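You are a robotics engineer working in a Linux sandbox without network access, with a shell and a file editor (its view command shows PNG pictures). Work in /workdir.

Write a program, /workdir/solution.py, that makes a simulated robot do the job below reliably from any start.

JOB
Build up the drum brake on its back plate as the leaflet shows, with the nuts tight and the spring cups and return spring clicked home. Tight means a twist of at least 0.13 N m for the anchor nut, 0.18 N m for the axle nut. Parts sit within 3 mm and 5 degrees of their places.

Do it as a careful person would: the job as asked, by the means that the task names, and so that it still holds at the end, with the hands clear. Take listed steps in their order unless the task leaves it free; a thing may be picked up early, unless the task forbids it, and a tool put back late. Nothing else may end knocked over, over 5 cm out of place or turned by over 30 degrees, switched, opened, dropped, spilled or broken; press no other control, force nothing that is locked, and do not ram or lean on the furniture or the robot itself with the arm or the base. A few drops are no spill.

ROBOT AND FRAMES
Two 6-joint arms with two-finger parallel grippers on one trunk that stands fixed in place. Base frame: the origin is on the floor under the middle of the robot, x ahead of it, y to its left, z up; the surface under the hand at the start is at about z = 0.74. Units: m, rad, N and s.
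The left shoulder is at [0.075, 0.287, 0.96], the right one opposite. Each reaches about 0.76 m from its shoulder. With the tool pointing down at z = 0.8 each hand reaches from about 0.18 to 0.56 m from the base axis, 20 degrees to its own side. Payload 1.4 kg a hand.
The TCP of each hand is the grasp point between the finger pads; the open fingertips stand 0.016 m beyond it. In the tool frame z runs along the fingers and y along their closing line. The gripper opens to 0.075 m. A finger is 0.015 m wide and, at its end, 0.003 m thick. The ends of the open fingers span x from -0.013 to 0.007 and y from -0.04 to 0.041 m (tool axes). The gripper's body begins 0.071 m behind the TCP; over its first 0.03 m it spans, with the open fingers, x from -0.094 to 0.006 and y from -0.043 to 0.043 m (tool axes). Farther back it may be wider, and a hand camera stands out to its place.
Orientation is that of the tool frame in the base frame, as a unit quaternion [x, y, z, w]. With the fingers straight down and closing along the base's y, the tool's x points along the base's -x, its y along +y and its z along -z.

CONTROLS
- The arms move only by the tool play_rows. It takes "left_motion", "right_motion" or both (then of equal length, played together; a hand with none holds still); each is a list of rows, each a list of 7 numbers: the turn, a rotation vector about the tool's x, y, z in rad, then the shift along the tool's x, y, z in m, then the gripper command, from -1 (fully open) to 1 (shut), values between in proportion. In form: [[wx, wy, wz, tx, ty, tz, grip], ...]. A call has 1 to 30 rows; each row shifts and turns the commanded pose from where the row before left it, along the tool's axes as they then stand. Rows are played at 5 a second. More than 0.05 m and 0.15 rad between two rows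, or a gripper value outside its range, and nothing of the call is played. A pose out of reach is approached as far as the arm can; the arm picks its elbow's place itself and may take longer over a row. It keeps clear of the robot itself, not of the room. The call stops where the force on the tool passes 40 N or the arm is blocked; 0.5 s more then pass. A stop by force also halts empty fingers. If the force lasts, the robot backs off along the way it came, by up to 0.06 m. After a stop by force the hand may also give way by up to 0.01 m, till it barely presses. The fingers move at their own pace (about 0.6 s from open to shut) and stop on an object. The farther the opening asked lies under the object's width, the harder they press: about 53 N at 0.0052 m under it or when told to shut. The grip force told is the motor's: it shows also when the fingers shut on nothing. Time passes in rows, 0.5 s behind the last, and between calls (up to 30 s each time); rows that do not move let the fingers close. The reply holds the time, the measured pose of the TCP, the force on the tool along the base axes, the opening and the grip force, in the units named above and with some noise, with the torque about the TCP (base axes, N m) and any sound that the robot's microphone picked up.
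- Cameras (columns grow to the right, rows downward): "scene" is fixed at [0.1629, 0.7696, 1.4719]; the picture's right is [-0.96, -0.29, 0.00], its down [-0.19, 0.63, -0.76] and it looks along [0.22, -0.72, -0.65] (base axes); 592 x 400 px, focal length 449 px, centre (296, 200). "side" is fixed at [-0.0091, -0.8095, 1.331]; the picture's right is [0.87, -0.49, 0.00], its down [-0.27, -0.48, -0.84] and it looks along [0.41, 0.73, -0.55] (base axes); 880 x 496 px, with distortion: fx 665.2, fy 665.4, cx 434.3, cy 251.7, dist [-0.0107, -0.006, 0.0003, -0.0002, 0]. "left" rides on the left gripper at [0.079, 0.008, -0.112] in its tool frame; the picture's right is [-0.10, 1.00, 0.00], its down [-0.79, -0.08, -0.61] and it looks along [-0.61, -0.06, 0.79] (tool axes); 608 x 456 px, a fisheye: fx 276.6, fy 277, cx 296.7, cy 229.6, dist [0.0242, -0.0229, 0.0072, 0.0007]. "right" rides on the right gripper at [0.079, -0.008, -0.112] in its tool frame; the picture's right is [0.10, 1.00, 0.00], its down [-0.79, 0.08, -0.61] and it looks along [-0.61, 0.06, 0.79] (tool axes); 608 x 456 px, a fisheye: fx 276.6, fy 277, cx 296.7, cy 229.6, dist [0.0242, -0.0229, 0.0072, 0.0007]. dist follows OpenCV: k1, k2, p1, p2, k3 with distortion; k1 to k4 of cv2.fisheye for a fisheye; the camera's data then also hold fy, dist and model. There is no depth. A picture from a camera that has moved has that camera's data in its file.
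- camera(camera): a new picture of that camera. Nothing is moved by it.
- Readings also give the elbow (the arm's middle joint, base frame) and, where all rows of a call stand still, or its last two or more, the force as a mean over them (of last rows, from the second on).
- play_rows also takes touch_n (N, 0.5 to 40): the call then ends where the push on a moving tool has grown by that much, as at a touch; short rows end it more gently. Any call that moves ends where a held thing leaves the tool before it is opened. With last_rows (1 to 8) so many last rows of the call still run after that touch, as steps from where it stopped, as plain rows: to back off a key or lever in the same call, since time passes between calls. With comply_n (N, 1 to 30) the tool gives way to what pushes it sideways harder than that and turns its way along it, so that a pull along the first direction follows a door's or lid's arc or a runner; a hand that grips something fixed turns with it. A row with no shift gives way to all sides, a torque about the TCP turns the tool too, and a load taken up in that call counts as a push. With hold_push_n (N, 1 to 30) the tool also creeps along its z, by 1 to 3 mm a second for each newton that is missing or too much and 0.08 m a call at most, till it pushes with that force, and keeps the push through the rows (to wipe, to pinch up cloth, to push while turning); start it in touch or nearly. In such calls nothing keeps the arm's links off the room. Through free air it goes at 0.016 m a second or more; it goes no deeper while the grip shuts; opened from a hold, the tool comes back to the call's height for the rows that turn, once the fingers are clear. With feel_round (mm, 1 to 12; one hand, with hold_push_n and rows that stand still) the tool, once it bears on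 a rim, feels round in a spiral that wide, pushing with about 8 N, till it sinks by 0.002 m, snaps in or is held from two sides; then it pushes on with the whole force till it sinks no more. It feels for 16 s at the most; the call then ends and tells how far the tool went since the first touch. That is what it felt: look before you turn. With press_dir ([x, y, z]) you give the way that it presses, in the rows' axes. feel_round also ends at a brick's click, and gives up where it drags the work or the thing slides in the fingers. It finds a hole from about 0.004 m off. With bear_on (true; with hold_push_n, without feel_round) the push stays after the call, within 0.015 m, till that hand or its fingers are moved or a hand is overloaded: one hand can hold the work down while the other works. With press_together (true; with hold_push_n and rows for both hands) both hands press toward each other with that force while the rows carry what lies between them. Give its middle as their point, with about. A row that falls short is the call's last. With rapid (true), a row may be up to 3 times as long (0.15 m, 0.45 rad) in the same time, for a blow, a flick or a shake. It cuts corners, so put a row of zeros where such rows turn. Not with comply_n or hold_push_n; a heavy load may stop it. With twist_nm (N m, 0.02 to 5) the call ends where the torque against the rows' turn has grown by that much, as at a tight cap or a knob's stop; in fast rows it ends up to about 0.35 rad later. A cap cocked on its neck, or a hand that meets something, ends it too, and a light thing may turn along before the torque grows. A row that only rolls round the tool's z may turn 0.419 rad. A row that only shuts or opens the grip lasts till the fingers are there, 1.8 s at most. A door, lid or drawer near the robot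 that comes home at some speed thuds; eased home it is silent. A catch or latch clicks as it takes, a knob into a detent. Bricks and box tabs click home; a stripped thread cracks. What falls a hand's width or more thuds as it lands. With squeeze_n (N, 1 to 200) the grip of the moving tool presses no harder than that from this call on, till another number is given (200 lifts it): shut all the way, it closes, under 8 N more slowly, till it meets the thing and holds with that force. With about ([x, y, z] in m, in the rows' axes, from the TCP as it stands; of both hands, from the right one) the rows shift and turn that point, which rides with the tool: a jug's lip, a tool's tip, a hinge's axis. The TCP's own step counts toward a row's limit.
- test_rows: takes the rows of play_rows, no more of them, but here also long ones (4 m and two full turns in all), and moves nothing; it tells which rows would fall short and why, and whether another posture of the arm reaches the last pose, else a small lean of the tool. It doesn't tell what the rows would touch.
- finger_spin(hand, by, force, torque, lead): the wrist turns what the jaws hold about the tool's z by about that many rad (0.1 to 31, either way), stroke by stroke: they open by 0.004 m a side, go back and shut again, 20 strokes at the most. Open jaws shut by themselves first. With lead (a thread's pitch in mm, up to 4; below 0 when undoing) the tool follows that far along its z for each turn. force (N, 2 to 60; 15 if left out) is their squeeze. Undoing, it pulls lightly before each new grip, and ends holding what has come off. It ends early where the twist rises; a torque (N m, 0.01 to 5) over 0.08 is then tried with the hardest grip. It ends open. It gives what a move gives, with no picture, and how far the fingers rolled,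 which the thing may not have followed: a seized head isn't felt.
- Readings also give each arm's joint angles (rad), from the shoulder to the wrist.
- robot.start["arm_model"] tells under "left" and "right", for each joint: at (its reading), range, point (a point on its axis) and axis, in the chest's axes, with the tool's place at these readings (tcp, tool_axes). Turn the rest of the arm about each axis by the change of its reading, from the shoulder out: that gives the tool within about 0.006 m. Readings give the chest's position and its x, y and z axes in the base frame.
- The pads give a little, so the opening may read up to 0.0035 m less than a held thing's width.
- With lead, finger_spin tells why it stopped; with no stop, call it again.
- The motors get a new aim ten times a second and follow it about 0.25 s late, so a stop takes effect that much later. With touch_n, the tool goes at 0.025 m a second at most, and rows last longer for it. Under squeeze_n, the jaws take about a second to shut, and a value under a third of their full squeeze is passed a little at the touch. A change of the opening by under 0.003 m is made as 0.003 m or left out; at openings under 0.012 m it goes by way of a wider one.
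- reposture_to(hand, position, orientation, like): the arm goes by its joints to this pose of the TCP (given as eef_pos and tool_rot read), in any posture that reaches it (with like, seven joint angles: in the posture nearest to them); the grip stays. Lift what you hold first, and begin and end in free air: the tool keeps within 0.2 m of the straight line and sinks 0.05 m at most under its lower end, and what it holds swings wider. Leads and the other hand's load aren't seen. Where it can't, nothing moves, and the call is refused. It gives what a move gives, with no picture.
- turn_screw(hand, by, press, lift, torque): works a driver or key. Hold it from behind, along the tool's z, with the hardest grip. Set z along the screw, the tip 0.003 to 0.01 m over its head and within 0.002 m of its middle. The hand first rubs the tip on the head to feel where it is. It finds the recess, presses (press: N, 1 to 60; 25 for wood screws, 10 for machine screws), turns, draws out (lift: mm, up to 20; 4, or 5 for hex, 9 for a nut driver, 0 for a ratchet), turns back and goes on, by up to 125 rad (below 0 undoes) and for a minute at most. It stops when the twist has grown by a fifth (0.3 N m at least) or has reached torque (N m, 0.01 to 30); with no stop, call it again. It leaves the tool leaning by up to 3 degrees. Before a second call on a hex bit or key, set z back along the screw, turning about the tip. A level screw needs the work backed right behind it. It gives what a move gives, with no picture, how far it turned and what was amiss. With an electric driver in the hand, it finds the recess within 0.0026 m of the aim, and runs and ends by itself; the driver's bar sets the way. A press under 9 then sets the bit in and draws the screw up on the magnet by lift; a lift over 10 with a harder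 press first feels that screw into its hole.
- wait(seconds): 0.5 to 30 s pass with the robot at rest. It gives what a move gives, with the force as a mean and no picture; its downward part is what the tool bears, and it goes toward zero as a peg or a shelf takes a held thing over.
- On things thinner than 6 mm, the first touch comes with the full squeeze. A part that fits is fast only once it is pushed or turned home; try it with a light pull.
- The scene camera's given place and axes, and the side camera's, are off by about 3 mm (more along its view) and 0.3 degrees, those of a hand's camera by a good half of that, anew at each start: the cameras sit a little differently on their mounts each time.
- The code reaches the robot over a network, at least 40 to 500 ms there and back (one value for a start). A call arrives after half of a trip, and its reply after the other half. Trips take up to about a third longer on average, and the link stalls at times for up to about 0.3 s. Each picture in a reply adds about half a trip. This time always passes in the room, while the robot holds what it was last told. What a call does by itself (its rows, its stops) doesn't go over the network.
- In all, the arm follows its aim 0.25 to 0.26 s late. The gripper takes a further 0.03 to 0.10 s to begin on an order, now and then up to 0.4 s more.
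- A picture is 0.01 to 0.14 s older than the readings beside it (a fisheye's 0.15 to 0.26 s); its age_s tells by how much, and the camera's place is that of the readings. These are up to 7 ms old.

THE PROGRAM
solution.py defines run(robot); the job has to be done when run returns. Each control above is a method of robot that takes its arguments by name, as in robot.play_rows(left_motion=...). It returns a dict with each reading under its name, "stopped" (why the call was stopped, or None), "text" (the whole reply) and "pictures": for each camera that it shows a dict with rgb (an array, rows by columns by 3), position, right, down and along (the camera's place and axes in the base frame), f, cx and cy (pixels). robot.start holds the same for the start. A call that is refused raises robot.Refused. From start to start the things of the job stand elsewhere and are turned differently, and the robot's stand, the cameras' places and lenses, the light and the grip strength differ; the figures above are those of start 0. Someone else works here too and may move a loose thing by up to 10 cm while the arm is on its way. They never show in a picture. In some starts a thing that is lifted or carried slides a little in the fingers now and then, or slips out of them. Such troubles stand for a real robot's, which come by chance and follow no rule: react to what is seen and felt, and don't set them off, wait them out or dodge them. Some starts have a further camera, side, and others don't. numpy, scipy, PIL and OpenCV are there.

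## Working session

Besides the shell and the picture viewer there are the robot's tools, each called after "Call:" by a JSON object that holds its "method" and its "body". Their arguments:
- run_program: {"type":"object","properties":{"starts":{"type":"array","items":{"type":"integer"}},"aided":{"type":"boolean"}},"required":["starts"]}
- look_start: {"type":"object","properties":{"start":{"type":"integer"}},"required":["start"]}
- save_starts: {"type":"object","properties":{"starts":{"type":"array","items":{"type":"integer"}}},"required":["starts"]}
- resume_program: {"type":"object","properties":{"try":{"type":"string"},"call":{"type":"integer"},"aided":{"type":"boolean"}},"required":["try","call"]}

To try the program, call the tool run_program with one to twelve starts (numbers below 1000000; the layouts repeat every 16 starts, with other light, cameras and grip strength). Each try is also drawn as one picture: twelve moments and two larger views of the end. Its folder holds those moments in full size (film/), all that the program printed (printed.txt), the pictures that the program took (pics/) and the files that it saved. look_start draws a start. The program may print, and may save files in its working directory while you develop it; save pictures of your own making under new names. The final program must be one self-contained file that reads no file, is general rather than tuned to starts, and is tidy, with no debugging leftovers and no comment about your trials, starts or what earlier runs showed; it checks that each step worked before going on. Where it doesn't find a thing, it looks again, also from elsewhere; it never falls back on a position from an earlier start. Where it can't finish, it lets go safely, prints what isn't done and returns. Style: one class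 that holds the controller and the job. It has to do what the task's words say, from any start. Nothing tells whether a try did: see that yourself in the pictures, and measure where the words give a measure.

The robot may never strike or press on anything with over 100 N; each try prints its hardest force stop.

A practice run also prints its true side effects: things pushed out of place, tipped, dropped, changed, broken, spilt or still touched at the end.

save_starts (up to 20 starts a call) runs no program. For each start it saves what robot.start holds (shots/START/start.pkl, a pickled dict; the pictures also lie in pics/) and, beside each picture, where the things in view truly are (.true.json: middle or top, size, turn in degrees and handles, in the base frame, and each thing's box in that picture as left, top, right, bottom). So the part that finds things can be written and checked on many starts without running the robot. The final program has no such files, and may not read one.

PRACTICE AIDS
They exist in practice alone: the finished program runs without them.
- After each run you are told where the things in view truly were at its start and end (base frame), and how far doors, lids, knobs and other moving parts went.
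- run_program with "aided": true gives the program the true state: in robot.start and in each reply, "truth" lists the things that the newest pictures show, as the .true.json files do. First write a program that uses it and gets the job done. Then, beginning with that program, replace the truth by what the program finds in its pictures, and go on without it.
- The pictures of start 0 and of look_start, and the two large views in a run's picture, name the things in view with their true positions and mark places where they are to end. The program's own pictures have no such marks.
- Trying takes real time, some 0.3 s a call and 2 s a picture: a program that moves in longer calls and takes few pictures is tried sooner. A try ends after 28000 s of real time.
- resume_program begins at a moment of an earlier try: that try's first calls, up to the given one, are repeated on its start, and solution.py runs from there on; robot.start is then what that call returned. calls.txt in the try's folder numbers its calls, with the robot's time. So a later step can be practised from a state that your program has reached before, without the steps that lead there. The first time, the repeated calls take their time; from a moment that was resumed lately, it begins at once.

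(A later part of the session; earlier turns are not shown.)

```bash
cd /workdir; cat src/65_stock.py
```

```text
    # ------------------------------------------------------------------ keeping stock

    def lacking(self):
        """The kinds of which not all are mounted yet."""
        return [kind for kind, traits in KINDS.items() if sum(part.kind == kind for part in self.mounted) < traits.count]

    def take_stock(self, views):
        """Lists the loose parts that views of the whole table show."""
        self.loose, maps = [], self.edge_maps(views)
        fits = [fit for kind in LARGE if kind in self.lacking()
                for fit in (self.find_return_spring(views) if kind == "return spring" else self.find_large(kind, views, maps))]
        for fit in sorted(fits, key=lambda fit: -fit.score):
            taken = any(fit.kind == part.kind or self.overlap(fit, part) for part in self.loose)
            if fit.score > 0.2 and not taken:
                fit.odds = {fit.kind: fit.score}
                self.loose.append(fit)
        self.add_small(views, self.blobs(views, self.obstacles())[:32])
        for part in self.loose:  #dev
            self.note("stock", part.kind, self.middle(part), np.arccos(min(1, part.pose[2, 2])) / DEG, {k: round(float(v), 2) for k, v in part.odds.items()})  #dev

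    def overlap(self, body, other):
        """Whether two fits claim the same room."""
        points = self.carry(body.pose, body.shape.balls[::3, :3])
        return np.mean(self.distance([other], points) < 3 * MM) > 0.35

    def add_small(self, views, blobs):
        """Adds what lies at each blob to the loose parts, with the odds of its being each kind."""
        for _, spot in blobs:
            rivals = self.find_small(views, spot, self.small_kinds()) if self.distance(self.loose, spot[None])[0] > 5 * MM else []
            for rival in rivals:
                rival.score -= np.clip(abs(self.lowest(rival) - self.lowest(self.grounded(rival))) / MM - 5, 0, 10) * 0.02
            if rivals:
                best = max(rivals, key=lambda rival: rival.score)
                best.odds = {rival.kind: rival.score for rival in sorted(rivals, key=lambda rival: rival.score)}
                if best.score > 0.08 and not any(self.overlap(best, part) for part in self.loose):
                    self.loose.append(best)
            if sum(view.fields is not None for view in views) > 8:
                self.forget_fields(views)

    def close_view(self, hand, body, side):
        """A close picture of a body, taken from one side of the line from the shoulder."""
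        point, size = self.middle(body), np.linalg.norm(body.shape.high - body.shape.low)
        turns, tilts, backs, depths = (grid.ravel() for grid in np.meshgrid(
            np.arange(-10, 61, 10) * DEG, np.arange(0, 46, 5) * DEG, (0.02, 0.04), np.array([0.04, 0.06, 0.09]) + 0.25 * size))
        axes = self.tool_turn(np.arctan2(*(point - hand.shoulder)[1::-1]) + side * turns, tilts)
        poses = self.frames(point - np.einsum("nij,nj->ni", axes, np.c_[backs + 0.1 * size, 0 * backs, depths]), axes)
        eyes, others = self.carry(hand.mount, np.zeros(3)) @ np.swapaxes(axes, 1, 2) + poses[:, :3, 3], self.obstacles(body)
        costs = self.strain(hand, poses, hand.opening, self.obstacles()) + self.strain(hand, self.frame(-UP * 0.012) @ poses, hand.opening, self.obstacles())
        costs += np.linalg.norm(eyes - point, axis=1) * 12 + np.abs(turns - 40 * DEG)
        for index in np.argsort(costs)[:np.isfinite(costs).sum()]:
            if self.hidden(others, self.carry(body.pose, body.shape.balls[::9, :3]) + UP * 3 * MM, eyes[index]).mean() < 0.15:
                self.travel(hand, poses[index], exact=False)
                return [self.look(hand)]
        return []

    def inspect(self, part):
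        """Takes a close look at a listed part from two sides, and lists instead what is there."""
        hand = min(self.hands, key=lambda hand: np.linalg.norm(hand.shoulder - self.middle(part)))
        self.park(self.other(hand))
        self.tag = "inspect " + part.kind  #dev
        hand.opening = FULL_OPENING
        return self.examine(part, [view for side in SIDES for view in self.close_view(hand, part, side)])

    def examine(self, part, views):
        """Replaces a listed part by what close views show at its place."""
        point = self.middle(part)
        self.loose = [other for other in self.loose if other is not part and (
            other.seen or other.kind in LARGE or np.linalg.norm(self.middle(other) - point) > 0.02)]
        if not views:
            return []
        rivals = self.large_rivals(part, views) if part.kind in LARGE else []
        if part.kind == "camshaft" or not any(rival.score > 0.25 for rival in rivals):
            near = [(np.linalg.norm(spot - point) * 10 - odd, spot) for odd, spot in self.blobs(views, self.obstacles())
                    if np.linalg.norm((spot - point)[:2]) < 0.035]
            rivals += self.small_rivals(part, views, min(near, key=lambda entry: entry[0], default=(0, point))[1])
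        rivals.sort(key=lambda rival: -rival.score)
        found = [rival for rival in rivals[:1] if rival.score > 0.22]
        for other in found:
            other.seen, other.odds = True, {other.kind: 1.0}
            other.rivals = " ".join("%s/%.0f:%.2f" % (r.kind, np.arccos(np.clip(r.pose[2, 2], -1, 1)) / DEG, r.score) for r in rivals[1:4])  #dev
            self.note("inspected", other.kind, self.middle(other), np.arccos(min(1, other.pose[2, 2])) / DEG, other.score, other.rivals)  #dev
        self.loose += found
        self.forget_fields(views)
        return found

    def grounded(self, body):
        """The body, set down on what is under it; flat parts may lie on the boards' stands."""
        points, flat = self.middle(body)[None], body.kind in ("link", "washer")
        if flat or "shoe" in body.kind:
            points = self.carry(body.pose, body.shape.balls[::3, :3]) * 0.85 + points * 0.15
        floor = np.percentile(self.floor_under(points, [self.plate, *self.boards], flat), 88)
        return self.body(body.kind, self.frame(UP * (floor - self.lowest(body))) @ body.pose)

    def fit_apart(self, body, views, tilt, rise=1.3 * MM):
        """A body fitted to each view by itself, at the mean of the fits; it scores less where they disagree."""
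        fits, others = [], self.obstacles()
        yaw = 0.15 if KINDS[body.kind].order or abs(body.pose[2, 2]) < 0.99 else 0
        for view in views:
            fits.append(self.body(body.kind, (fits[-1] if fits else body).pose.copy()))
            self.snap(fits[-1], view, 0.006)
            self.refine(fits[-1], [view], 3 * MM, rise, tilt, yaw, (3, 2, 1.2, 0.8), others)
        middles, weights = np.array([self.middle(fit) for fit in fits]), [max(fit.score, 0.05) ** 2 for fit in fits]
        turn = Rotation.from_matrix([fit.pose[:3, :3] for fit in fits]).mean(weights).as_matrix()
        mean = self.body(body.kind, self.frame(middles.mean(0) - turn @ body.shape.centre, turn))
        mean.score = np.mean([fit.score for fit in fits]) - 0.02 * max(np.linalg.norm(np.ptp(middles, axis=0)) / MM - 3.5, 0)
        return mean

    def large_rivals(self, part, views):
        """Close fits of a large part and of what it may have been mistaken for, lying level or as it was seen."""
        if part.kind == "return spring":
            return self.find_return_spring(views)[:1]
        trials, rivals = [part], []
        if "shoe" in part.kind:
            trials.append(self.body("left shoe" if part.kind == "right shoe" else "right shoe", part.pose @ self.frame(turn=(0, 0, np.pi))))
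        for trial in trials:
            level = self.grounded(self.settled(trial, self.resting(trial.kind, trial.pose[:3, :3])[0]))
            rivals += [self.fit_apart(level, views, 0), self.fit_apart(trial, views, 0.05, 3 * MM)]
            rivals[-1].score -= 0.05
        return rivals

    def small_rivals(self, part, views, spot):
        """Close fits of the small parts that may lie at a spot, at rest or else leaning on something."""
        colours = {self.colour_near(view, spot) for view in views}
        kinds = [kind for kind in self.small_kinds() if KINDS[kind].colour in colours]
        rivals = []
        for tilts in (None, (25, 55, 125, 155)):
            if not any(rival.score > 0.36 for rival in rivals):
                for order in (views, views[::-1])[:len(views)]:
                    for guess in self.guesses(order[0], spot, kinds, tilts):
                        rivals.append(self.fit_apart(guess, order, 0.25, 3 * MM) if tilts else self.fit_apart(guess, order, 0))
                        rivals[-1].score -= 0.06 * bool(tilts)
        return rivals

    def small_kinds(self):
        return [kind for kind in self.lacking() if kind not in LARGE or kind == "camshaft"]

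    def fetch(self, kind, place):
        """Finds a loose part of a kind and makes sure of it from close by; looks over the table again if need be."""
        for patience in (2, 4, 8):
            for _ in range(patience):
                likely = [part for part in self.loose if kind in part.odds]
                if not likely:
                    break
                part = max(likely, key=lambda part: part.odds[kind] + 0.2 * (part.kind == kind)
                           - 0.3 * np.linalg.norm(self.middle(part) - place.pose[:3, 3]) + 0.2 * abs(part.pose[2, 2]))
                for found in [part] if part.seen else self.inspect(part):
                    if found.kind == kind:
                        return found
            if patience < 8:
                self.take_stock(self.resurvey())
        return None

    def resurvey(self):
        for hand in self.hands:
            self.park(hand)
        self.tag = "resurvey"  #dev
        views = self.survey()
        self.move_both([self.stance(hand, *PARKED) for hand in self.hands])
        self.anchor(views)
        return views
```

```bash
cd /workdir; cat src/80_handle.py src/85_fasten.py src/90_job.py; cat exp/seq1.py
```

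```text
    # ------------------------------------------------------------------ taking and leaving parts

    def line(self, hand, pose, step=4 * MM):
        """Rows of true joint angles along a straight way from where the tool is to a pose."""
        start = self.tool_pose(hand)
        turn = self.twist(self.inverse(start) @ pose)[3:]
        count = int(max(np.linalg.norm((pose - start)[:3, 3]) / step, np.linalg.norm(turn) / 0.06)) + 1
        shares = np.linspace(0, 1, count + 1)[1:, None]
        return self.solve(hand, self.frames(start[:3, 3] + shares * (pose - start)[:3, 3],
                                            start[:3, :3] @ Rotation.from_rotvec(shares * turn).as_matrix()))

    def rise(self, hand, height):
        """Lifts the hand straight up, at first slowly."""
        rows = self.spaced(hand, self.raised(hand, self.tool_pose(hand), height), 0.08)
        self.glide((hand, np.vstack([rows[:4], rows[4::3], rows[-1:]])))

    def shut(self, hand, width, squeeze=200):
        """Closes the fingers gently on something of that width; tells whether they hold it."""
        if hand.opening > width + 8 * MM:
            self.set_opening(hand, width + 4 * MM)
        self.set_opening(hand, 0, squeeze_n=squeeze)
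        self.note("shut", hand.name, width / MM, hand.width / MM, self.reply[hand.name + "_finger_force"])  #dev
        return -4 * MM < hand.width - width < 2 * MM

    def resight(self, hand, part):
        """Corrects a loose part's pose by a picture from just above; tells whether it still lies there."""
        view, fit = self.look(hand), self.body(part.kind, part.pose.copy())
        self.snap(fit, view, 0.009)
        yaw = 0.05 if KINDS[part.kind].order or abs(part.pose[2, 2]) < 0.9 else 0
        self.refine(fit, [view], 2 * MM, 1.3 * MM, 0.005, yaw, (2, 1.2, 0.8), self.obstacles(part))
        self.note("resight", part.kind, fit.score, (fit.pose - part.pose)[:3, 3] / MM)  #dev
        there = fit.score > 0.13 and np.linalg.norm(self.middle(fit) - self.middle(part)) < 9 * MM
        part.pose = fit.pose if there else part.pose
        return there

    def take(self, part, pick):
        """Looks at a part once more, grips it and lifts it; tells whether the hand has it."""
        hand, part.seen = pick.hand, False
        self.park(self.other(hand))
        self.tag = "take " + part.kind  #dev
        hand.opening = pick.opening
        self.travel(hand, self.frame(UP * 0.026) @ pick.pose)
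        if not self.resight(hand, part):
            return False
        pose = part.pose @ self.inverse(pick.grip)
        self.settle(hand, pose, 2 * MM, self.led(hand, self.line(hand, pose)))
        if self.shut(hand, pick.width):
            self.loose = [other for other in self.loose if other is not part]
            hand.held, hand.hold, hand.grip = part, hand.width, pick.grip.copy()
            hand.grip[[0, 2], 3] = (self.inverse(self.tool_pose(hand)) @ part.pose)[[0, 2], 3]
            hand.grasp = hand.grip
        else:
            self.set_opening(hand, pick.opening)
        self.rise(hand, 0.04)
        return self.holding(hand)

    def holding(self, hand):
        """Whether the hand still has its part; one that is gone is listed where it may have fallen."""
        if hand.held and hand.width < hand.hold - 3.5 * MM:
            self.note("LOST", hand.held.kind, hand.width / MM)  #dev
            self.list_loose(self.grounded(self.body(hand.held.kind, self.tool_pose(hand) @ hand.grip)))
            hand.held = None
        return hand.held is not None

    def list_loose(self, part):
        part.seen, part.odds = False, {part.kind: 1.0}
        self.loose.append(part)

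    def sight_held(self, hand, view):
        """Fits the held part's place in the fingers to a view."""
        tool = view.pose @ self.inverse(hand.mount)
        body, pivot = self.body(hand.held.kind, tool @ hand.grasp), tool @ self.frame(PAD)
        spread = np.array([2 * MM, 0.5 * MM, 2 * MM, 0.7 * DEG, 1.5 * DEG, 0.7 * DEG])
        found = self.fit([body], [view], pivot, spread, (4, 3, 2, 1.2, 0.8), self.obstacles()[:1])
        self.note("held", hand.held.kind, found.score, found.amount, np.r_[found.state[:3] / MM, found.state[3:] / DEG])  #dev
        if found.score > 0.15:
            hand.grip = self.inverse(tool) @ found.move @ body.pose
        return found.score

    def locate(self, hand):
        """Takes a picture and makes the arm's model agree with the plate in it."""
        view = self.look(hand)
        held = [self.body(hand.held.kind, self.tool_pose(hand) @ hand.grip)] if hand.held else []
        sighting = self.sight_plate(view, 6, held)
        if sighting:
            view.pose = self.plate.pose @ sighting.camera
            hand.local = hand.local + self.solve(hand, view.pose @ self.inverse(hand.mount)) - self.true_joints(hand)
        return view

    def let_go(self, hand):
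        """Opens the fingers as wide as there is room for, and draws the hand up."""
        joints, others = self.true_joints(hand)[None], self.obstacles()
        rooms = {}
        for spare in np.array([16, 12, 8, 5]) * MM:
            room, fingers = self.gaps(hand, joints + self.solve(hand, self.frame(UP * 2 * MM) @ self.tool_pose(hand)) - joints[0],
                                      hand.width + spare, others, limit=0.003, alone=True)
            rooms[spare] = room[0, fingers].min() + 0.1 * spare
        self.set_opening(hand, hand.width + max(rooms, key=rooms.get))
        hand.held = None
        self.rise(hand, 0.035)

    def set_down(self, hand, pose):
        """Stands the held part on what is under a pose and lists it as loose again."""
        kind = hand.held.kind
        place = Record(kind=kind, pose=pose, foot=self.shapes[kind].centre)
        self.tag = "set down " + kind  #dev
        self.travel(hand, self.over(hand, place, UP * 0.015))
        if self.holding(hand):
            self.sight_held(hand, self.look(hand))
            self.settle(hand, self.over(hand, place, UP * 5 * MM))
            self.work(hand, [self.pushing(hand, place, UP * z * MM, push=-UP * (z < 0)) for z in (4, 3, 2, 1, 0, -1, -1.5, -1.5, -1.5)])
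            self.relax(hand)
        if self.holding(hand):
            self.let_go(hand)
            part = self.body(kind, pose)
            self.list_loose(self.settled(part, self.resting(kind, pose[:3, :3])[0]))

    # ------------------------------------------------------------------ fitting parts by feel

    def over(self, hand, place, shift, turn=(0, 0, 0)):
        """The tool's pose with the held part shifted from its place, and turned about its foot."""
        foot = self.carry(place.pose, place.foot)
        return self.frame(foot + shift, turn) @ self.frame(-foot) @ place.pose @ self.inverse(hand.grip)

    def offset(self, hand, place):
        """How far the held part's foot is from its place."""
        return self.carry(self.tool_pose(hand) @ hand.grip, place.foot) - self.carry(place.pose, place.foot)

    def pushing(self, hand, place, shift, turn=(0, 0, 0), push=(0, 0, 0)):
        """The command at which the part, shifted and turned from its place, pushes with a force at its foot."""
        joints = self.aim_for(hand, self.solve(hand, self.over(hand, place, shift, turn)))
        return joints + self.strain_for(hand, joints, self.carry(hand.grip, place.foot), np.asarray(push, float))

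    def work(self, hand, rows, dither=1.15, **options):
        """Plays commands in touch with the work, with a dither that keeps the joints from sticking."""
        return self.play((hand, self.shaken(np.array(rows), dither, dither)), **options)

    def relax(self, hand):
        """Takes the push off the hand, where it is."""
        self.play((hand, np.linspace(hand.command, hand.joints, 4)[1:]))

    def line_up(self, hand, place):
        """Brings the held part just over its place, by sight; tells whether the hand still has it."""
        self.travel(hand, self.over(hand, place, UP * (place.levels[0] + 0.012)))
        for last in (False, True):
            if self.holding(hand):
                self.sight_held(hand, self.locate(hand))
                self.note("offset", (self.offset(hand, place) - UP * place.levels[0]) / MM)  #dev
                if not last:
                    self.settle(hand, self.over(hand, place, UP * (place.levels[0] + 6 * MM)))
        return self.holding(hand)

    def sweeps(self, hand, place, level):
        """The ways in which the leaning part can be swept onto its place, the best first."""
        ahead = self.over(hand, place, UP * level)[:3, 0] * [-1, -1, 0] * np.sign(place.lean)
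        ahead /= np.linalg.norm(ahead)
        ways = place.ways or [ahead, -ahead, np.cross(UP, ahead), np.cross(ahead, UP)]
        poses = [self.over(hand, place, UP * level - way * 4 * MM, np.cross(way, UP) * place.lean) for way in ways]
        strains = self.strain(hand, np.array(poses), hand.width, self.obstacles()) + 0.15 * np.arange(len(ways))
        return [ways[index] for index in np.argsort(strains)[:max(1, np.isfinite(strains).sum())]]

    def thread(self, hand, place, mouth, way):
        """Leans the part, sweeps it along a way over a pin's top or a hole's mouth until it catches, and rights it."""
        turn, start = np.cross(way, UP) * place.lean, mouth - way * 4 * MM
        self.settle(hand, self.over(hand, place, start + UP * 5 * MM, turn), 3 * MM)
        self.work(hand, [self.pushing(hand, place, start + UP * z * MM, turn) for z in (4, 3, 2, 1, 0, -1, -2, -2)]
                  + [self.pushing(hand, place, start - UP * 2 * MM, turn, -UP * 3)] * 4, 1.3)
        self.note("touched", (self.offset(hand, place) - mouth) / MM, way)  #dev
        shares = np.minimum(np.linspace(0, 1.3, 14), 1)
        self.work(hand, [self.pushing(hand, place, start + (mouth - start) * share - UP * 3 * MM, turn, way * 3 * share - UP * 4)
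                         for share in shares]
                  + [self.pushing(hand, place, mouth - UP * (3 + 3 * share) * MM, turn * (1 - share), way * (3 - 3 * share ** 3) - UP * 4)
                     for share in shares], 1.1)
        self.note("swept", (self.offset(hand, place) - mouth) / MM)  #dev

    def lower(self, hand, place, height):
        """Lets the part down along its pin to a height over its place."""
        here = self.offset(hand, place)
        heights = np.r_[np.arange(here[2], height, -2.5 * MM)[1:], np.full(5, height)]
        self.work(hand, [self.pushing(hand, place, np.r_[here[:2], z], push=-UP * 2) for z in heights], 1.3)
        self.note("lowered", self.offset(hand, place) / MM, height / MM)  #dev

    def wiggle(self, hand, place, push):
        """Pushes the part to all four sides; gives the middle of where it went and how far apart that was."""
        here, ends = self.offset(hand, place), []
        ahead = self.tool_pose(hand)[:3, 1] * [1, 1, 0]
        for way in (np.cross(ahead, UP), np.cross(UP, ahead), ahead, -ahead):
            self.work(hand, [self.pushing(hand, place, here, push=way * 2.5 * share - UP * push) for share in (0.3, 0.7, 1, 1, 1, 1)], 1.0)
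            ends.append(self.offset(hand, place))
        centre, apart = np.mean(ends, axis=0), max(np.linalg.norm((ends[0] - ends[1])[:2]), np.linalg.norm((ends[2] - ends[3])[:2]))
        self.work(hand, [self.pushing(hand, place, centre, push=-UP * push)] * 4)
        self.note("wiggled", centre / MM, apart / MM, *(np.array(ends) - centre) / MM)  #dev
        return centre, apart

    def stir(self, hand, place, height, push=4):
        """Presses the part down while it is moved round and twisted a little, so that it drops into its seat."""
        here = np.r_[self.offset(hand, place)[:2], height]
        steps = np.arange(56)
        size = np.minimum(np.minimum(steps + 1, steps[::-1]) / 8, 1)
        self.work(hand, [self.pushing(hand, place, here, UP * 3.5 * DEG * share * np.sin(step * 0.27),
                                      np.array([np.cos(step * 0.65), np.sin(step * 0.65), 0]) * 2.5 * share - UP * push)
                         for step, share in zip(steps, size)], 1.0)
        self.note("stirred", self.offset(hand, place) / MM)  #dev

    def draw_up(self, hand, place, height):
        """Draws the part back up along its pin."""
        here = self.offset(hand, place)
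        self.work(hand, [self.pushing(hand, place, np.r_[here[:2], z]) for z in np.r_[np.arange(here[2], height, 2.5 * MM), height]], 1.3)

    def engage(self, hand, place, level, floor):
        """Gets the part onto a pin or step that it meets at a level, and down to a floor; tells whether it is on."""
        ways = self.sweeps(hand, place, level)
        for attempt, slip in enumerate(np.array([0, 0, 4, -4, 0, 0] if level == place.levels[0] else [0] * 4) * MM):
            ahead = self.tool_pose(hand)[:3, 0] * [1, 1, 0]
            self.thread(hand, place, UP * level + slip * ahead / np.linalg.norm(ahead), ways[attempt % len(ways)])
            probe = max(floor, level - 12 * MM)
            self.lower(hand, place, probe)
            if not self.holding(hand):
                return False
            if self.offset(hand, place)[2] < max(probe + 3.5 * MM, (probe + level) / 2):
                centre, apart = self.wiggle(hand, place, 1)
                if apart < 8 * MM + place.play and np.linalg.norm(centre[:2]) < 9 * MM:
                    if floor < probe:
                        self.lower(hand, place, floor)
                    return True
            self.draw_up(hand, place, level + 8 * MM)
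            if not self.holding(hand):
                return False
            self.sight_held(hand, self.locate(hand))
        return False

    def put_on(self, hand, place):
        """Puts the held part onto its place, short of letting go; tells whether it is on."""
        self.tag = "mount " + place.kind  #dev
        self.sight_held(hand, self.look(hand))
        _, seat, drop = self.best_mount(hand, hand.grip, hand.width, place, self.obstacles())
        if seat is None:
            return False
        if seat[2, 2] < 0:
            flip = self.likenesses(place.kind)[len(self.likenesses(place.kind)) // 2]
            seat, hand.grip, hand.grasp = seat @ flip, hand.grip @ flip, hand.grasp @ flip
        place.pose = seat
        floors = [level + 6 * MM for level in place.levels[1:]] + [drop]
        return self.line_up(hand, place) and all(self.engage(hand, place, *stage) for stage in zip(place.levels, floors))

    # ------------------------------------------------------------------ nuts and clips

    def spanner(self, point, headings, tilt):
        """The tool poses that pinch at a point."""
        turns = self.tool_turn(np.asarray(headings), tilt)
        return self.frames(point - turns @ PAD, turns)

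    def swings(self, hand, place, tilts):
        """The ranges of heading, whole flats wide, through which a hand can turn a nut; the best first."""
        width, bodies, options = PINCHES[place.kind][0][2] * MM, self.obstacles(), []
        point = self.carry(place.pose, self.shapes[place.kind].high * UP)
        headings = np.arctan2(*(point - hand.shoulder)[1::-1]) + np.arange(-120, 121, 5) * DEG
        for tilt in tilts:
            strains = np.max([self.strain(hand, self.spanner(point + UP * rise, headings, tilt), width + 14 * MM, bodies)
                              for rise in (3 * MM, place.levels[0])], axis=0)
            for flats in (1, 2, 3):
                worst = np.lib.stride_tricks.sliding_window_view(strains, 12 * flats + 1).max(1)
                options.append(Record(hand=hand, tilt=tilt, end=headings[worst.argmin()], span=flats * 60 * DEG, cost=worst.min() + 1.2 / flats))
        return sorted((option for option in options if np.isfinite(option.cost)), key=lambda option: option.cost)

    # ------------------------------------------------------------------ the job

    def place(self, kind, spot, levels, drop, lean=10, play=0, on=None, yaw=0, foot=(0, 0, 0), ways=()):
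        """Where a part belongs, on the plate or on another part; lengths in mm, angles in degrees.

        It meets its pins at the levels over that place, and may be let go from the drop. Its foot is swept on with
        the lean, along any way or one of those given, and then has that much more play than a close fit."""
        base = next((part for part in self.mounted if part.kind == on), self.plate)
        return Record(kind=kind, pose=base.pose @ self.frame(np.multiply(spot, MM), (0, 0, yaw * DEG)), levels=np.multiply(levels, MM),
                      drop=drop * MM, lean=lean * DEG, play=play * MM, foot=np.multiply(foot, MM), ways=list(ways))

    def places(self):
        """The places of the parts, in the leaflet's order."""
        shoes = dict(zip(SIDES, ("left shoe", "right shoe")))
        anchor, steady, roller = ({side: np.multiply(pin, (1, side)) for side in SIDES} for pin in (ANCHOR_PIN, STEADY_PIN, ROLLER_PIN))
        yield from (self.place("anchor bush", (*anchor[side], 0), [36], 10) for side in SIDES)
        yield self.place("cam bush", (*CAM_HOLE, -17), [17], 10, -8)
        yield from (self.place(shoes[side], (0, 0, 0), [25], 0, 9, 2, foot=(*steady[side], 15), ways=[-side * Y]) for side in SIDES)
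        yield self.place("camshaft", (*CAM_HOLE, -20.4), [24.4], 16, -9, 2, yaw=90)
        yield from (self.place("roller", (*roller[side], 19), [12.5], 8, 10, 4, shoes[side]) for side in SIDES)
        yield self.place("link", (ANCHOR_PIN[0], 0, 19), [17], 10, 10, 1, ways=[X, -X])
        yield from (self.place("anchor nut", (*anchor[side], 24), [12], 4) for side in SIDES)
        yield from (self.place("steady spring", (*steady[side], 19), [21], 10, 6, 5) for side in SIDES)
        yield from (self.place("cup", (*steady[side], 30), [10], 0) for side in SIDES)
        yield self.place("return spring", (SPRING_POST[0], 0, 20.05 - RING_RISE), [9.5], 0, 8, 4, ways=[X, -X])
        yield self.place("hub", (0, 0, 26), [70, 48], 4, 6, 5)
        yield self.place("washer", (0, 0, 78), [18], 8, 10, 1)
        yield self.place("axle nut", (0, 0, 82.2), [13.8], 4)

    def check(self, hand, place):
        """Looks at a part that has been put on; gives it as it is seen to sit."""
        self.tag = "check " + place.kind  #dev
        view, part = self.locate(hand), self.body(place.kind, place.pose.copy())
        yaw = 0.05 if KINDS[place.kind].order else 0
        self.refine(part, [view], 1 * MM, 2 * MM, 0.02 if "shoe" in place.kind else 0.005, yaw, (3, 2, 1.2, 0.8), self.obstacles())
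        gap = self.twist(self.inverse(place.pose) @ part.pose)
        self.note("check", part.kind, part.score, part.amount, gap[:3] / MM, gap[3:] / DEG)  #dev
        return part

    def bring(self, place):
        """Gets the part for a place into a hand, in a grip from which it can be mounted; gives that hand."""
        for _ in range(8):
            part = self.fetch(place.kind, place)
            if part is None:
                return None
            pick, stage = self.plan(part, place, 1)
            pick, stage = (pick, stage) if pick else self.plan(part, place, 2)
            self.note("plan", part.kind, pick and (pick.hand.name, round(pick.strain, 2), round(np.arcsin(pick.pose[2, 0]) / DEG)), stage is not None)  #dev
            if pick is None:
                return None
            if self.take(part, pick):
                if stage is None:
                    return pick.hand
                self.set_down(pick.hand, stage)
        return None
def get(s,p):
    for k in range(2):
        h=s.bring(p)
        if h: return h
def simple(s,p):
    h=s.bring(p)
    if not h: s.note('NO PART',p.kind); return
    ok=s.put_on(h,p); s.note('PUT',p.kind,ok)
    if not ok: s.look(h); s.checkpoint(place=p); raise SystemError('not on')
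    if 'shoe' in p.kind:
        s.look(h); s.tr(s.middle(s.body(p.kind,p.pose))); s.stir(h,p,0.); s.look(h); s.tr(s.middle(s.body(p.kind,p.pose)))
    if p.kind in('cup','return spring'):
        s.checkpoint(place=p); here=s.offset(h,p)
        for f in (4,7,10,13,16,19,22):
            ok=s.work(h,[s.pushing(h,p,here,push=-UP*(f-3+3*w)) for w in (.3,.6,1,1,1,1)],.8); s.note('press',f,ok,s.offset(h,p)/MM,np.array(s.reply[h.name+'_contact_force']),'click' in s.reply['text'])
            if 'click' in s.reply['text'] or not ok: break
    s.relax(h); s.let_go(h); part=s.check(h,p); s.tr(s.middle(s.body(p.kind,p.pose))); s.mounted.append(part if 'shoe' in p.kind else s.body(p.kind,p.pose)); s.checkpoint()
def nut(s,p,most=22):
    h=s.bring(p)
    if not h: s.note('NO PART',p.kind); return
    s.tag='nut'; s.sight_held(h,s.look(h)); _,seat,drop=s.best_mount(h,h.grip,h.width,p,s.obstacles())
    if seat[2,2]<0:
        flip=s.likenesses(p.kind)[24]; seat,h.grip,h.grasp=seat@flip,h.grip@flip,h.grasp@flip
    p.pose=seat; T=s.over(h,p,np.zeros(3)); tilt=np.arctan2(-T[2,0],-T[2,2])
    sw=s.swings(h,p,[tilt]); s.note('swings',tilt/DEG,[(round(o.end/DEG),round(o.span/DEG),round(o.cost,2)) for o in sw])
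    sw=(sw or s.swings(h,p,TILTS))[0]; p.pose=p.pose@s.frame(turn=UP*(sw.end+sw.span-s.heading(T)))
    s.line_up(h,p); L=p.levels[0]; c=p.pose[:3,3]; mid=s.middle(s.body(p.kind,p.pose)); s.checkpoint(place=p,swing=sw)
    s.thread(h,p,UP*L,s.sweeps(h,p,L)[0]); s.lower(h,p,L-7*MM); s.sight_held(h,s.locate(h)); s.note('seen',s.offset(h,p)/MM); s.tr(mid)
    centre,apart=s.wiggle(h,p,2); s.checkpoint(place=p,swing=sw,centre=centre)
    width=h.width; pad=s.carry(s.tool_pose(h),PAD); pad[:2]+=(centre-s.offset(h,p))[:2]; n=int(sw.span/DEG/7)
    for k in range(most):
        heads=sw.end+sw.span*np.linspace(1,0,n+1); J=s.aim_for(h,s.solve(h,s.spanner(pad,heads,sw.tilt))); z0=s.carry(s.tool_pose(h),PAD)[2]
        rows=[j+s.strain_for(h,j,PAD,-UP*2.) for j in J]; ok=s.work(h,rows+rows[-1:]*2,1.0); T=s.tool_pose(h)
        s.note('stroke',k,ok,'lag %.1f'%((s.heading(T)-sw.end)/DEG),'w %.1f'%(h.width/MM),(s.carry(T,PAD)-c)/MM,'dz %.1f'%((s.carry(T,PAD)[2]-z0)/MM),np.array(s.reply[h.name+'_wrist_torque']),np.array(s.reply[h.name+'_contact_force']))
        tight=(s.heading(T)-sw.end)>8*DEG or not ok
        s.relax(h); s.set_opening(h,width+16*MM); h.held=None
        v=s.locate(h); s.tr(mid); b=s.body(p.kind,s.frame(c+UP*(centre[2]-(0))  ,s.spin(2,sw.end+np.pi/2))); b.pose[2,3]=getattr(s,'zn',b.pose[2,3]) if k else b.pose[2,3]
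        s.refine(b,[v],.7*MM,2*MM,0,.1,(3,2,1.2,.8),s.obstacles()); s.zn=b.pose[2,3]; s.note('  nut seen',b.score,(b.pose[:3,3]-c)/MM)
        if tight: s.checkpoint(place=p,swing=sw,centre=centre); break
        pad=np.r_[c[:2],s.zn+s.shapes[p.kind].high[2]-3.5*MM]
        back=s.spanner(pad,heads[::-1],sw.tilt); s.settle(h,back[-1],3*MM,s.led(h,s.solve(h,back))); s.shut(h,width)
    s.set_opening(h,width+16*MM); s.rise(h,.035); s.look(h); s.tr(mid); s.mounted.append(s.body(p.kind,s.frame(np.r_[c[:2],s.zn],s.spin(2,sw.end+np.pi/2)))); s.checkpoint()
def experiment(s):
    s.tag='survey'; V=s.get_bearings(); s.find_boards(V,s.edge_maps(V)); s.take_stock(V); V=None; s.checkpoint()
    L=LAYOUT(s); s.note('layout',L)
    for i,p in enumerate(s.places()):
        if s.reply['time_s']>1500: break
        if L==6 and i not in(8,9,18) or L==11 and i not in (11,13,16,17,18): continue
        s.note('=====',i,p.kind)
        (nut if 'nut' in p.kind else simple)(s,p)
```

```bash
cd /workdir; export OMP_NUM_THREADS=1 OPENBLAS_NUM_THREADS=1; ls tmp/bear_*; time python tmp/t57.py "lin+tilt lin+tilt+cam grav+tilt grav+tilt+cam" 32 33 35 37 40 44 2>&1 | tail -14; cat tools/runs.py; cat tools/build.py; ls exp tools
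```

```text
tmp/bear_32.pkl
tmp/bear_33.pkl
tmp/bear_34.pkl
tmp/bear_35.pkl
tmp/bear_36.pkl
tmp/bear_37.pkl
tmp/bear_39.pkl
tmp/bear_40.pkl
tmp/bear_41.pkl
tmp/bear_44.pkl
tmp/bear_45.pkl
tmp/bear_46.pkl
32 l lin+tilt 3 0.5 82 | lin+tilt+cam 2 0.5 54 | grav+tilt 3 0.5 73 | grav+tilt+cam 2 0.4 46
32 r lin+tilt 3 0.7 150 | lin+tilt+cam 2 0.6 119 | grav+tilt 2 0.6 141 | grav+tilt+cam 2 0.6 113
33 l lin+tilt 4 0.7 131 | lin+tilt+cam 2 0.7 100 | grav+tilt 3 0.8 128 | grav+tilt+cam 2 0.7 96
33 r lin+tilt 4 0.6 118 | lin+tilt+cam 2 0.5 92 | grav+tilt 3 0.6 124 | grav+tilt+cam 2 0.5 88
35 l lin+tilt 6 0.9 135 | lin+tilt+cam 4 0.9 118 | grav+tilt 5 0.9 143 | grav+tilt+cam 4 0.9 120
35 r lin+tilt 4 0.8 127 | lin+tilt+cam 3 0.8 117 | grav+tilt 3 0.8 123 | grav+tilt+cam 3 0.8 112
37 l lin+tilt 5 0.9 152 | lin+tilt+cam 3 0.8 124 | grav+tilt 4 0.9 154 | grav+tilt+cam 3 0.8 128
37 r lin+tilt 3 0.6 98 | lin+tilt+cam 2 0.6 80 | grav+tilt 4 0.6 102 | grav+tilt+cam 2 0.6 79
40 l lin+tilt 3 0.8 120 | lin+tilt+cam 2 0.8 81 | grav+tilt 3 0.9 127 | grav+tilt+cam 2 0.8 84
40 r lin+tilt 11 1.2 584 | lin+tilt+cam 7 1.2 521 | grav+tilt 16 1.4 800 | grav+tilt+cam 15 1.5 728
44 l lin+tilt 4 0.8 112 | lin+tilt+cam 2 0.6 71 | grav+tilt 3 0.7 106 | grav+tilt+cam 2 0.5 64
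44 r lin+tilt 3 0.6 105 | lin+tilt+cam 2 0.5 80 | grav+tilt 3 0.6 93 | grav+tilt+cam 2 0.5 69
import sys; sys.path.insert(0,'/workdir/tools')
from dev import *
M=load(); R=M.Record; MM=1e-3; DEG=np.pi/180
class Stub:
    def __init__(s): s.start=pickle.load(open('/workdir/shots/0/start.pkl','rb'))
class Job(M.BrakeBuilder):
    def note(s,*a):
        if s.verbose: print(*[np.round(x,3) if isinstance(x,(float,np.ndarray,np.floating)) else x for x in a])
    def keep(s,v): pass
    verbose=False
_sh=None
def loadrun(run,repose=True,only=None,tail=False):
    global _sh
    if _sh is not None: Job.make_shapes=lambda s:_sh
    J=Job(Stub()); _sh=J.shapes; st=pickle.load(open(run+'/state.pkl','rb')); J.plate.pose=st['plate']; J.plate_guess=st['plate'][:3,3].copy(); H={h.name:h for h in J.hands}
    for n,h in H.items():
        h.model,h.mount=st['hands'][n]
        if len(h.model)>18: J.set_model(h,h.model)
    J.sightings=[R(**{**x,'hand':H[x['hand']]}) for x in st['sightings']]
    V=[]; T={}; J.boards=[J.body(*b) for b in st.get('boards',[])]
    F=sorted([f for f in glob.glob(run+'/pics/*.png') if f.endswith(('left.png','right.png')) and not os.path.basename(f).startswith('000')],key=lambda f:int(os.path.basename(f).split('_')[0]))
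    for k,f in zip(st['kept'],F[len(F)-len(st['kept']):] if tail else F):
        assert k['hand'] in f; f=[f]
        if only and not only(k): continue
        v=J.make_view(pic(f[0])); v.__dict__.update(k); v.hand=H[k['hand']]; v.lit=v.free.copy(); J.mask_gripper(v); v.f=f[0]
        if repose: J.repose(v)
        V.append(v); t=k['truth']
        for t in (t['things'] if isinstance(t,dict) else t or []): T[t['name'],tuple(t['centre'])]=t
    return J,V,list(T.values())
def zoom(J,v,c,half,px=300,gamma=0.8):
    # perspective crop looking at point c, up = world z
    d=c-v.pose[:3,3]; d/=np.linalg.norm(d); r=np.cross(d,[0,0,1]); r/=np.linalg.norm(r); u=np.cross(d,r); a=np.linspace(-half,half,px); A,B=np.meshgrid(a,a)
    im=J.sample(v.rgb,J.project(v,c+A[...,None]*r+B[...,None]*u),cv2.INTER_CUBIC)[:,:,::-1]
    return (255*(im/255.)**gamma).astype(np.uint8)
def ortho(J,v,pose,x0,x1,y0,y1,z=0,ppm=4,grid=10,gamma=0.8):
    # top view in the frame 'pose' (mm); x up, y left
    xs=np.arange(x1,x0,-1/ppm); ys=np.arange(y1,y0,-1/ppm); Y,X=np.meshgrid(ys,xs)
    im=J.sample(v.rgb,J.project(v,J.carry(pose,np.stack([X,Y,0*X+z],-1)*MM)),cv2.INTER_CUBIC)[:,:,::-1]
    im=(255*(im/255.)**gamma).astype(np.uint8).copy()
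    if grid:
        for x in range(int(np.ceil(x0/grid))*grid,int(x1)+1,grid):
            for y in range(int(np.ceil(y0/grid))*grid,int(y1)+1,grid):
                cv2.circle(im,(int(round((y1-y)*ppm)),int(round((x1-x)*ppm))),2 if x%50==0 and y%50==0 else 1,(0,255,255),-1)
            if x%(2*grid)==0: cv2.putText(im,str(x),(0,int((x1-x)*ppm)+4),0,.4,(0,0,255),1)
        for y in range(int(np.ceil(y0/grid))*grid,int(y1)+1,grid):
            if y%(2*grid)==0: cv2.putText(im,str(y),(int((y1-y)*ppm)-10,10),0,.4,(0,0,255),1)
    return im
def withfound(s,only=lambda k:k['tag']=='survey'):
    J,V,T=loadrun('runs/009_start%d'%s,only=only); f=pickle.load(open('tmp/found%d.pkl'%s,'rb'))
    J.boards=[J.body(*b) for b in f['boards']]; J.loose=[J.body(*b[:2]) for b in f['B'][:5]]
    for h,m in zip(J.hands,f['models']): h.model=m
    for v in V: J.repose(v)
    for v,p in zip([v for v in V if v.tag=='survey'],f['poses']): v.pose=p
    return J,V,T
import sys,re; sys.path.insert(0,'/workdir/tools')
from dev import source
s=source()
if len(sys.argv)>1: s+=open('/workdir/tools/harness.py').read()+open(sys.argv[1]).read()
else: s=''.join(l for l in s.splitlines(True) if not l.rstrip().endswith('#dev'))
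compile(s,'solution.py','exec'); open('/workdir/solution.py','w').write(s); print(len(s.splitlines()),'lines')
exp:
ident.py
ins.py
ins2.py
probe.py
seq1.py
stiff.py
survey.py
survey2.py

tools:
ba0.py
ba1.py
base.py
build.py
dev.py
ed.py
fake.py
geo.py
harness.py
kin2.py
kinfit.py
layout0.py
lg.sh
montage.py
pfit.py
pipe.py
platefit.py
plot.py
runs.py
shapeba.py
show.py
real	0m12.735s
user	0m12.580s
sys	0m0.087s
```

```bash
cd /workdir; cat tools/ed.py; cat tmp/t55.py; cat tools/harness.py; cat tools/lg.sh; cat tools/show.py; cat tmp/t35.py
```

```text
def sub(f,a,b):
    f='/workdir/'+f; s=open(f).read(); assert s.count(a)>=1,(f,a); open(f,'w').write(s.replace(a,b))
def method(f,name,text):
    # replace a whole method (with decorator) by text
    import re
    f='/workdir/'+f; s=open(f).read(); m=re.search(r'(    @staticmethod\n)?    def %s\(.*?\n(?=\n    (?:def |@|# ---)|\n*\Z)'%name,s,re.S); assert m,name
    t=text.strip('\n'); open(f,'w').write(s[:m.start()]+t+'\n'+s[m.end():] if t else s[:m.start()]+s[m.end()+1:])
import sys; sys.path.insert(0,'/workdir/tools')
from pipe import *
E={}
for run in sys.argv[1:]:
    J,V,T=get(run,only=lambda k:True); S=[v for v in V if v.tag=='survey']; I=[v for v in V if v.tag!='survey']; mb=[h.model for h in J.hands]; P=J.plate.pose
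    for v in S: J.repose(v)
    sg=[J.sight_plate(v,4) for v in S]; J.forget_fields(S); J.plate_guess=P[:3,3].copy(); J.calibrate_arms([s for s in sg if s],True); ma=[h.model for h in J.hands]; J.plate.pose=P
    for v in I:
        for t in truths([v]):
            k=NAME[t['name']]
            if k in('anchor bush','roller','washer','hub') and t.get('tilt',0)==0 and np.linalg.norm(t['centre']-v.pose[:3,3])<.24:
                for nm,ms in (('plate',ma),('boards',mb)):
                    for h,m in zip(J.hands,ms): J.set_model(h,m)
                    J.repose(v); b=J.body(k,J.frame(t['centre']-J.shapes[k].centre)); b.pose[2,3]=.74 if b.pose[2,3]<.746 else .752 if b.pose[2,3]<.756 else .76
                    J.snap(b,v,.005); b.pose[:3,3]+=J.along_sight(v,J.middle(b),t['centre'][2])-J.middle(b); J.refine(b,[v],3*MM,.01*MM,0,0,(3,2,1.2,.8))
                    if b.score>.3: E.setdefault((run,nm),[]).append((J.middle(b)-t['centre'])[:2]/MM)
        v.fields=None
    print(run,*['%s n%d mean %s rms %.2f max %.1f'%(nm,len(E[run,nm]),np.mean(E[run,nm],0).round(1),np.sqrt(np.mean(np.square(E[run,nm]))*2),np.linalg.norm(E[run,nm],axis=1).max()) for nm in('plate','boards')],flush=True)


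# ---------------------------------------------------------------- development harness
import pickle, time, os, sys, traceback
cv2.setNumThreads(1)
def fmt(a):
    if isinstance(a,(float,np.floating)): return '%.3g'%a if abs(a)<100 else '%.0f'%a
    if isinstance(a,np.ndarray): return '['+' '.join('%.4g'%round(x,4) if np.abs(a).max()<1 and a.size!=6 else '%.2f'%x for x in a.ravel())+']'
    return str(a)
class Proxy:
    def __init__(s,r,job,first=0): s.r=r; s.n=first; s.job=job; s.start=r.start; s.Refused=r.Refused; s.truth=r.start.get('truth'); s.txt=open('replies.txt','w')
    def __getattr__(s,k):
        def f(**kw):
            out=getattr(s.r,k)(**kw); s.n+=1; s.truth=out.get('truth') or s.truth
            if k!='camera':
                s.txt.write('#%d %s %s\n%s\n'%(s.n,k,{a:(len(b) if isinstance(b,list) and len(b)!=3 else b) for a,b in kw.items()},'\n'.join(l for l in out['text'].split('\n') if not l.startswith(('left_','right_','chest','truth'))))); s.txt.flush()
            return out
        return f
class Dev(BrakeBuilder):
    def __init__(s,robot):
        s.logf=open('log.txt','w'); s.t0=time.time(); s.kept=[]; BrakeBuilder.__init__(s,Proxy(robot,s))
    def note(s,*a): s.logf.write('%d %.0f %.0f '%(s.robot.n,s.reply['time_s'],time.time()-s.t0)+' '.join(map(fmt,a))+'\n'); s.logf.flush()
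    def keep(s,v):
        v.n=s.robot.n; h=v.hand
        s.kept.append(dict(n=v.n,hand=h.name,joints=v.joints,lag=v.lag,width=v.width,pose=v.pose.copy(),tag=getattr(s,'tag',None),held=h.held and h.held.kind,grip=h.grip,grasp=h.grasp,local=h.local,truth=s.robot.truth,mounted=[(b.kind,b.pose.copy()) for b in s.mounted],loose=[(b.kind,b.pose.copy(),b.seen) for b in s.loose]))
    def dump(s):
        pickle.dump(dict(kept=s.kept,boards=[(b.kind,b.pose) for b in s.boards],plate=s.plate.pose,hands={h.name:(h.model,h.mount) for h in s.hands},sightings=[{**vars(x),'hand':x.hand.name} for x in s.sightings]),open('state.pkl','wb'))
    def checkpoint(s,**extra):
        for p in s.loose+s.mounted+[h.held for h in s.hands if h.held]: p.__dict__.pop('views',None)
        class P(pickle.Pickler):
            def persistent_id(_,o): return next((k for k,v in s.shapes.items() if v is o),None) if isinstance(o,Record) else None
        P(open('ck%d.pkl'%s.robot.n,'wb')).dump(({k:v for k,v in vars(s).items() if k not in('robot','shapes','logf','t0','kept','reply','odd')},extra)); s.note('CHECKPOINT',s.robot.n,getattr(s,'tag',''))
    def restore(s,run,n):
        class U(pickle.Unpickler):
            def persistent_load(_,k): return s.shapes[k]
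        d,extra=U(open('/workdir/runs/%s/ck%d.pkl'%(run,n),'rb')).load(); vars(s).update(d); s.robot.n=n; s.take_reply(s.robot.start); return extra
    def tr(s,point,r=.03):
        T=[t for t in (s.things() or []) if np.linalg.norm(np.array(t['centre'])-point)<r] if s.robot.truth else []
        for t in T: s.note('  TRUE',t['name'],(np.array(t['centre'])-point)/MM,t.get('tilt'),t.get('turn'))
    def things(s):
        t=s.robot.truth; return t['things'] if isinstance(t,dict) else t
def run(robot):
    job=Dev(robot)
    try: experiment(job)
    except Exception: job.note(traceback.format_exc()); print(traceback.format_exc()[-150:])
    job.note('end',job.reply['time_s'],time.process_time()); job.dump()
def LAYOUT(s):
    import re
    m=re.search(r'start(\d+)',os.getcwd())
    if m: return int(m.group(1))%16
    d=[np.linalg.norm([np.subtract(pickle.load(open('/workdir/shots/%d/start.pkl'%i,'rb'))[k],s.robot.start[k]) for k in('left_eef_pos','right_eef_pos')]) for i in range(16)]
    return int(np.argmin(d))
#!/bin/bash
# usage: lg.sh run [from-regex]
sed -n "/${2:-=====}/,\$p" /workdir/runs/$1/log.txt | grep -v -E " (settle|sight|route|large|CHECKPOINT|stock|board|calibrated) " | cut -d' ' -f1,4- | cut -c1-${W:-170}
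# usage: show.py run n1 n2 ... [crop x0,y0,x1,y1 via CROP] ; shows the hand pictures taken at those call numbers
import sys,glob,os,cv2,numpy as np,pickle
run='/workdir/runs/'+sys.argv[1]; st=pickle.load(open(run+'/state.pkl','rb'))
F=sorted([f for f in glob.glob(run+'/pics/*.png') if f.endswith(('left.png','right.png')) and not os.path.basename(f).startswith('000')],key=lambda f:int(os.path.basename(f).split('_')[0]))
K=st['kept']; F=F[len(F)-len(K):]; x0,y0,x1,y1=map(int,os.environ.get('CROP','200,150,400,330').split(',')); sc=float(os.environ.get('S',2)); ims=[]
for n in map(int,sys.argv[2:]):
    i=int(np.argmin([abs(k['n']-n) for k in K])); im=cv2.imread(F[i])[y0:y1,x0:x1]; im=(255*(im/255.)**.75).astype(np.uint8)
    im=cv2.resize(im,None,fx=sc,fy=sc,interpolation=cv2.INTER_CUBIC); cv2.putText(im,'%d %s'%(K[i]['n'],K[i]['tag']),(3,14),0,.5,(0,0,255),1); ims.append(im)
c=int(os.environ.get('C',3)); ims+=[ims[0]*0]*(-len(ims)%c if len(ims)>c else 0); cv2.imwrite('/workdir/tmp/m.png',np.vstack([np.hstack(ims[i:i+c]) for i in range(0,len(ims),c)]))
# offline test of inspections
import sys; sys.path.insert(0,'/workdir/tools')
from runs import *
import time
NAME={'anchor bush':'anchor bush','left trailer brakeshoe':'left shoe','right trailer brakeshoe':'right shoe','cam roller':'roller','blue steady spring':'steady spring','flanged cam bush':'cam bush','brake camshaft':'camshaft','anchor link':'link','alloy hub':'hub','black axle washer':'washer','spring cup':'cup','anchor nut':'anchor nut'}
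def pairs(run):
    J,V,T=loadrun(run,repose=False,only=lambda k:(k['tag'] or '').startswith('inspect')); G=[]
    for v in V:
        if G and len(G[-1])==1 and G[-1][0].tag==v.tag and v.n-G[-1][0].n<=3: G[-1].append(v)
        else: G.append([v])
    return J,G
def truths(vs):
    T={}
    for v in vs:
        t=v.truth
        for x in (t['things'] if isinstance(t,dict) else t or []): T[x['name'],tuple(np.round(x['centre'],2))]=x
    return list(T.values())
if __name__=='__main__':
    ims=[]
    for run in sys.argv[1:]:
        J,G=pairs('runs/'+run)
        for vs in G:
            v=vs[0]; J.mounted=[J.body(*b) for b in v.mounted]; J.loose=[J.body(*b[:2]) for b in v.loose]
            aim=lambda b:sum(np.linalg.norm(J.project(w,J.middle(b))-[300,235]) for w in vs)
            part=min([b for b in J.loose if b.kind==v.tag[8:]],key=aim); t0=time.time()
            found=J.examine(part,vs); T=truths(vs); out=''
            for f in found[:1]:
                t=min(T,key=lambda t:np.linalg.norm(t['centre']-J.middle(f)),default=None); d=(J.middle(f)-t['centre'])/MM if t else np.full(3,99)
                out='%-13s %.2f tilt %3.0f '%(f.kind,f.score,np.arccos(np.clip(f.pose[2,2],-1,1))/DEG)+('%s %s t%s dz %.1f'%('ok ' if NAME[t['name']]==f.kind else 'BAD',NAME[t['name']],t.get('tilt'),d[2]) if np.linalg.norm(d)<25 else '-')+' '+str(getattr(f,'rivals',''))
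            print(run[4:],v.n,'%-13s ->'%part.kind,out,'%.1fs'%(time.time()-t0))
            b=found[0] if found else part
            if os.environ.get('SHOW') and (os.environ['SHOW']=='all' or str(v.n) in os.environ['SHOW'].split()):
                for w in vs:
                    im=overlay(J,w,[b],s=2,gamma=.7) if b.kind in M.LARGE else overlay(J,w,[b],s=3,size=66,gamma=.7); im=cv2.resize(im,(200,200)); cv2.putText(im,str(v.n),(2,12),0,.45,(255,0,0),1); ims.append(im)
    if ims:
        ims+=[ims[0]*0]*(-len(ims)%6); cv2.imwrite('tmp/m.png',np.vstack([np.hstack(ims[i:i+6]) for i in range(0,len(ims),6)]))
```

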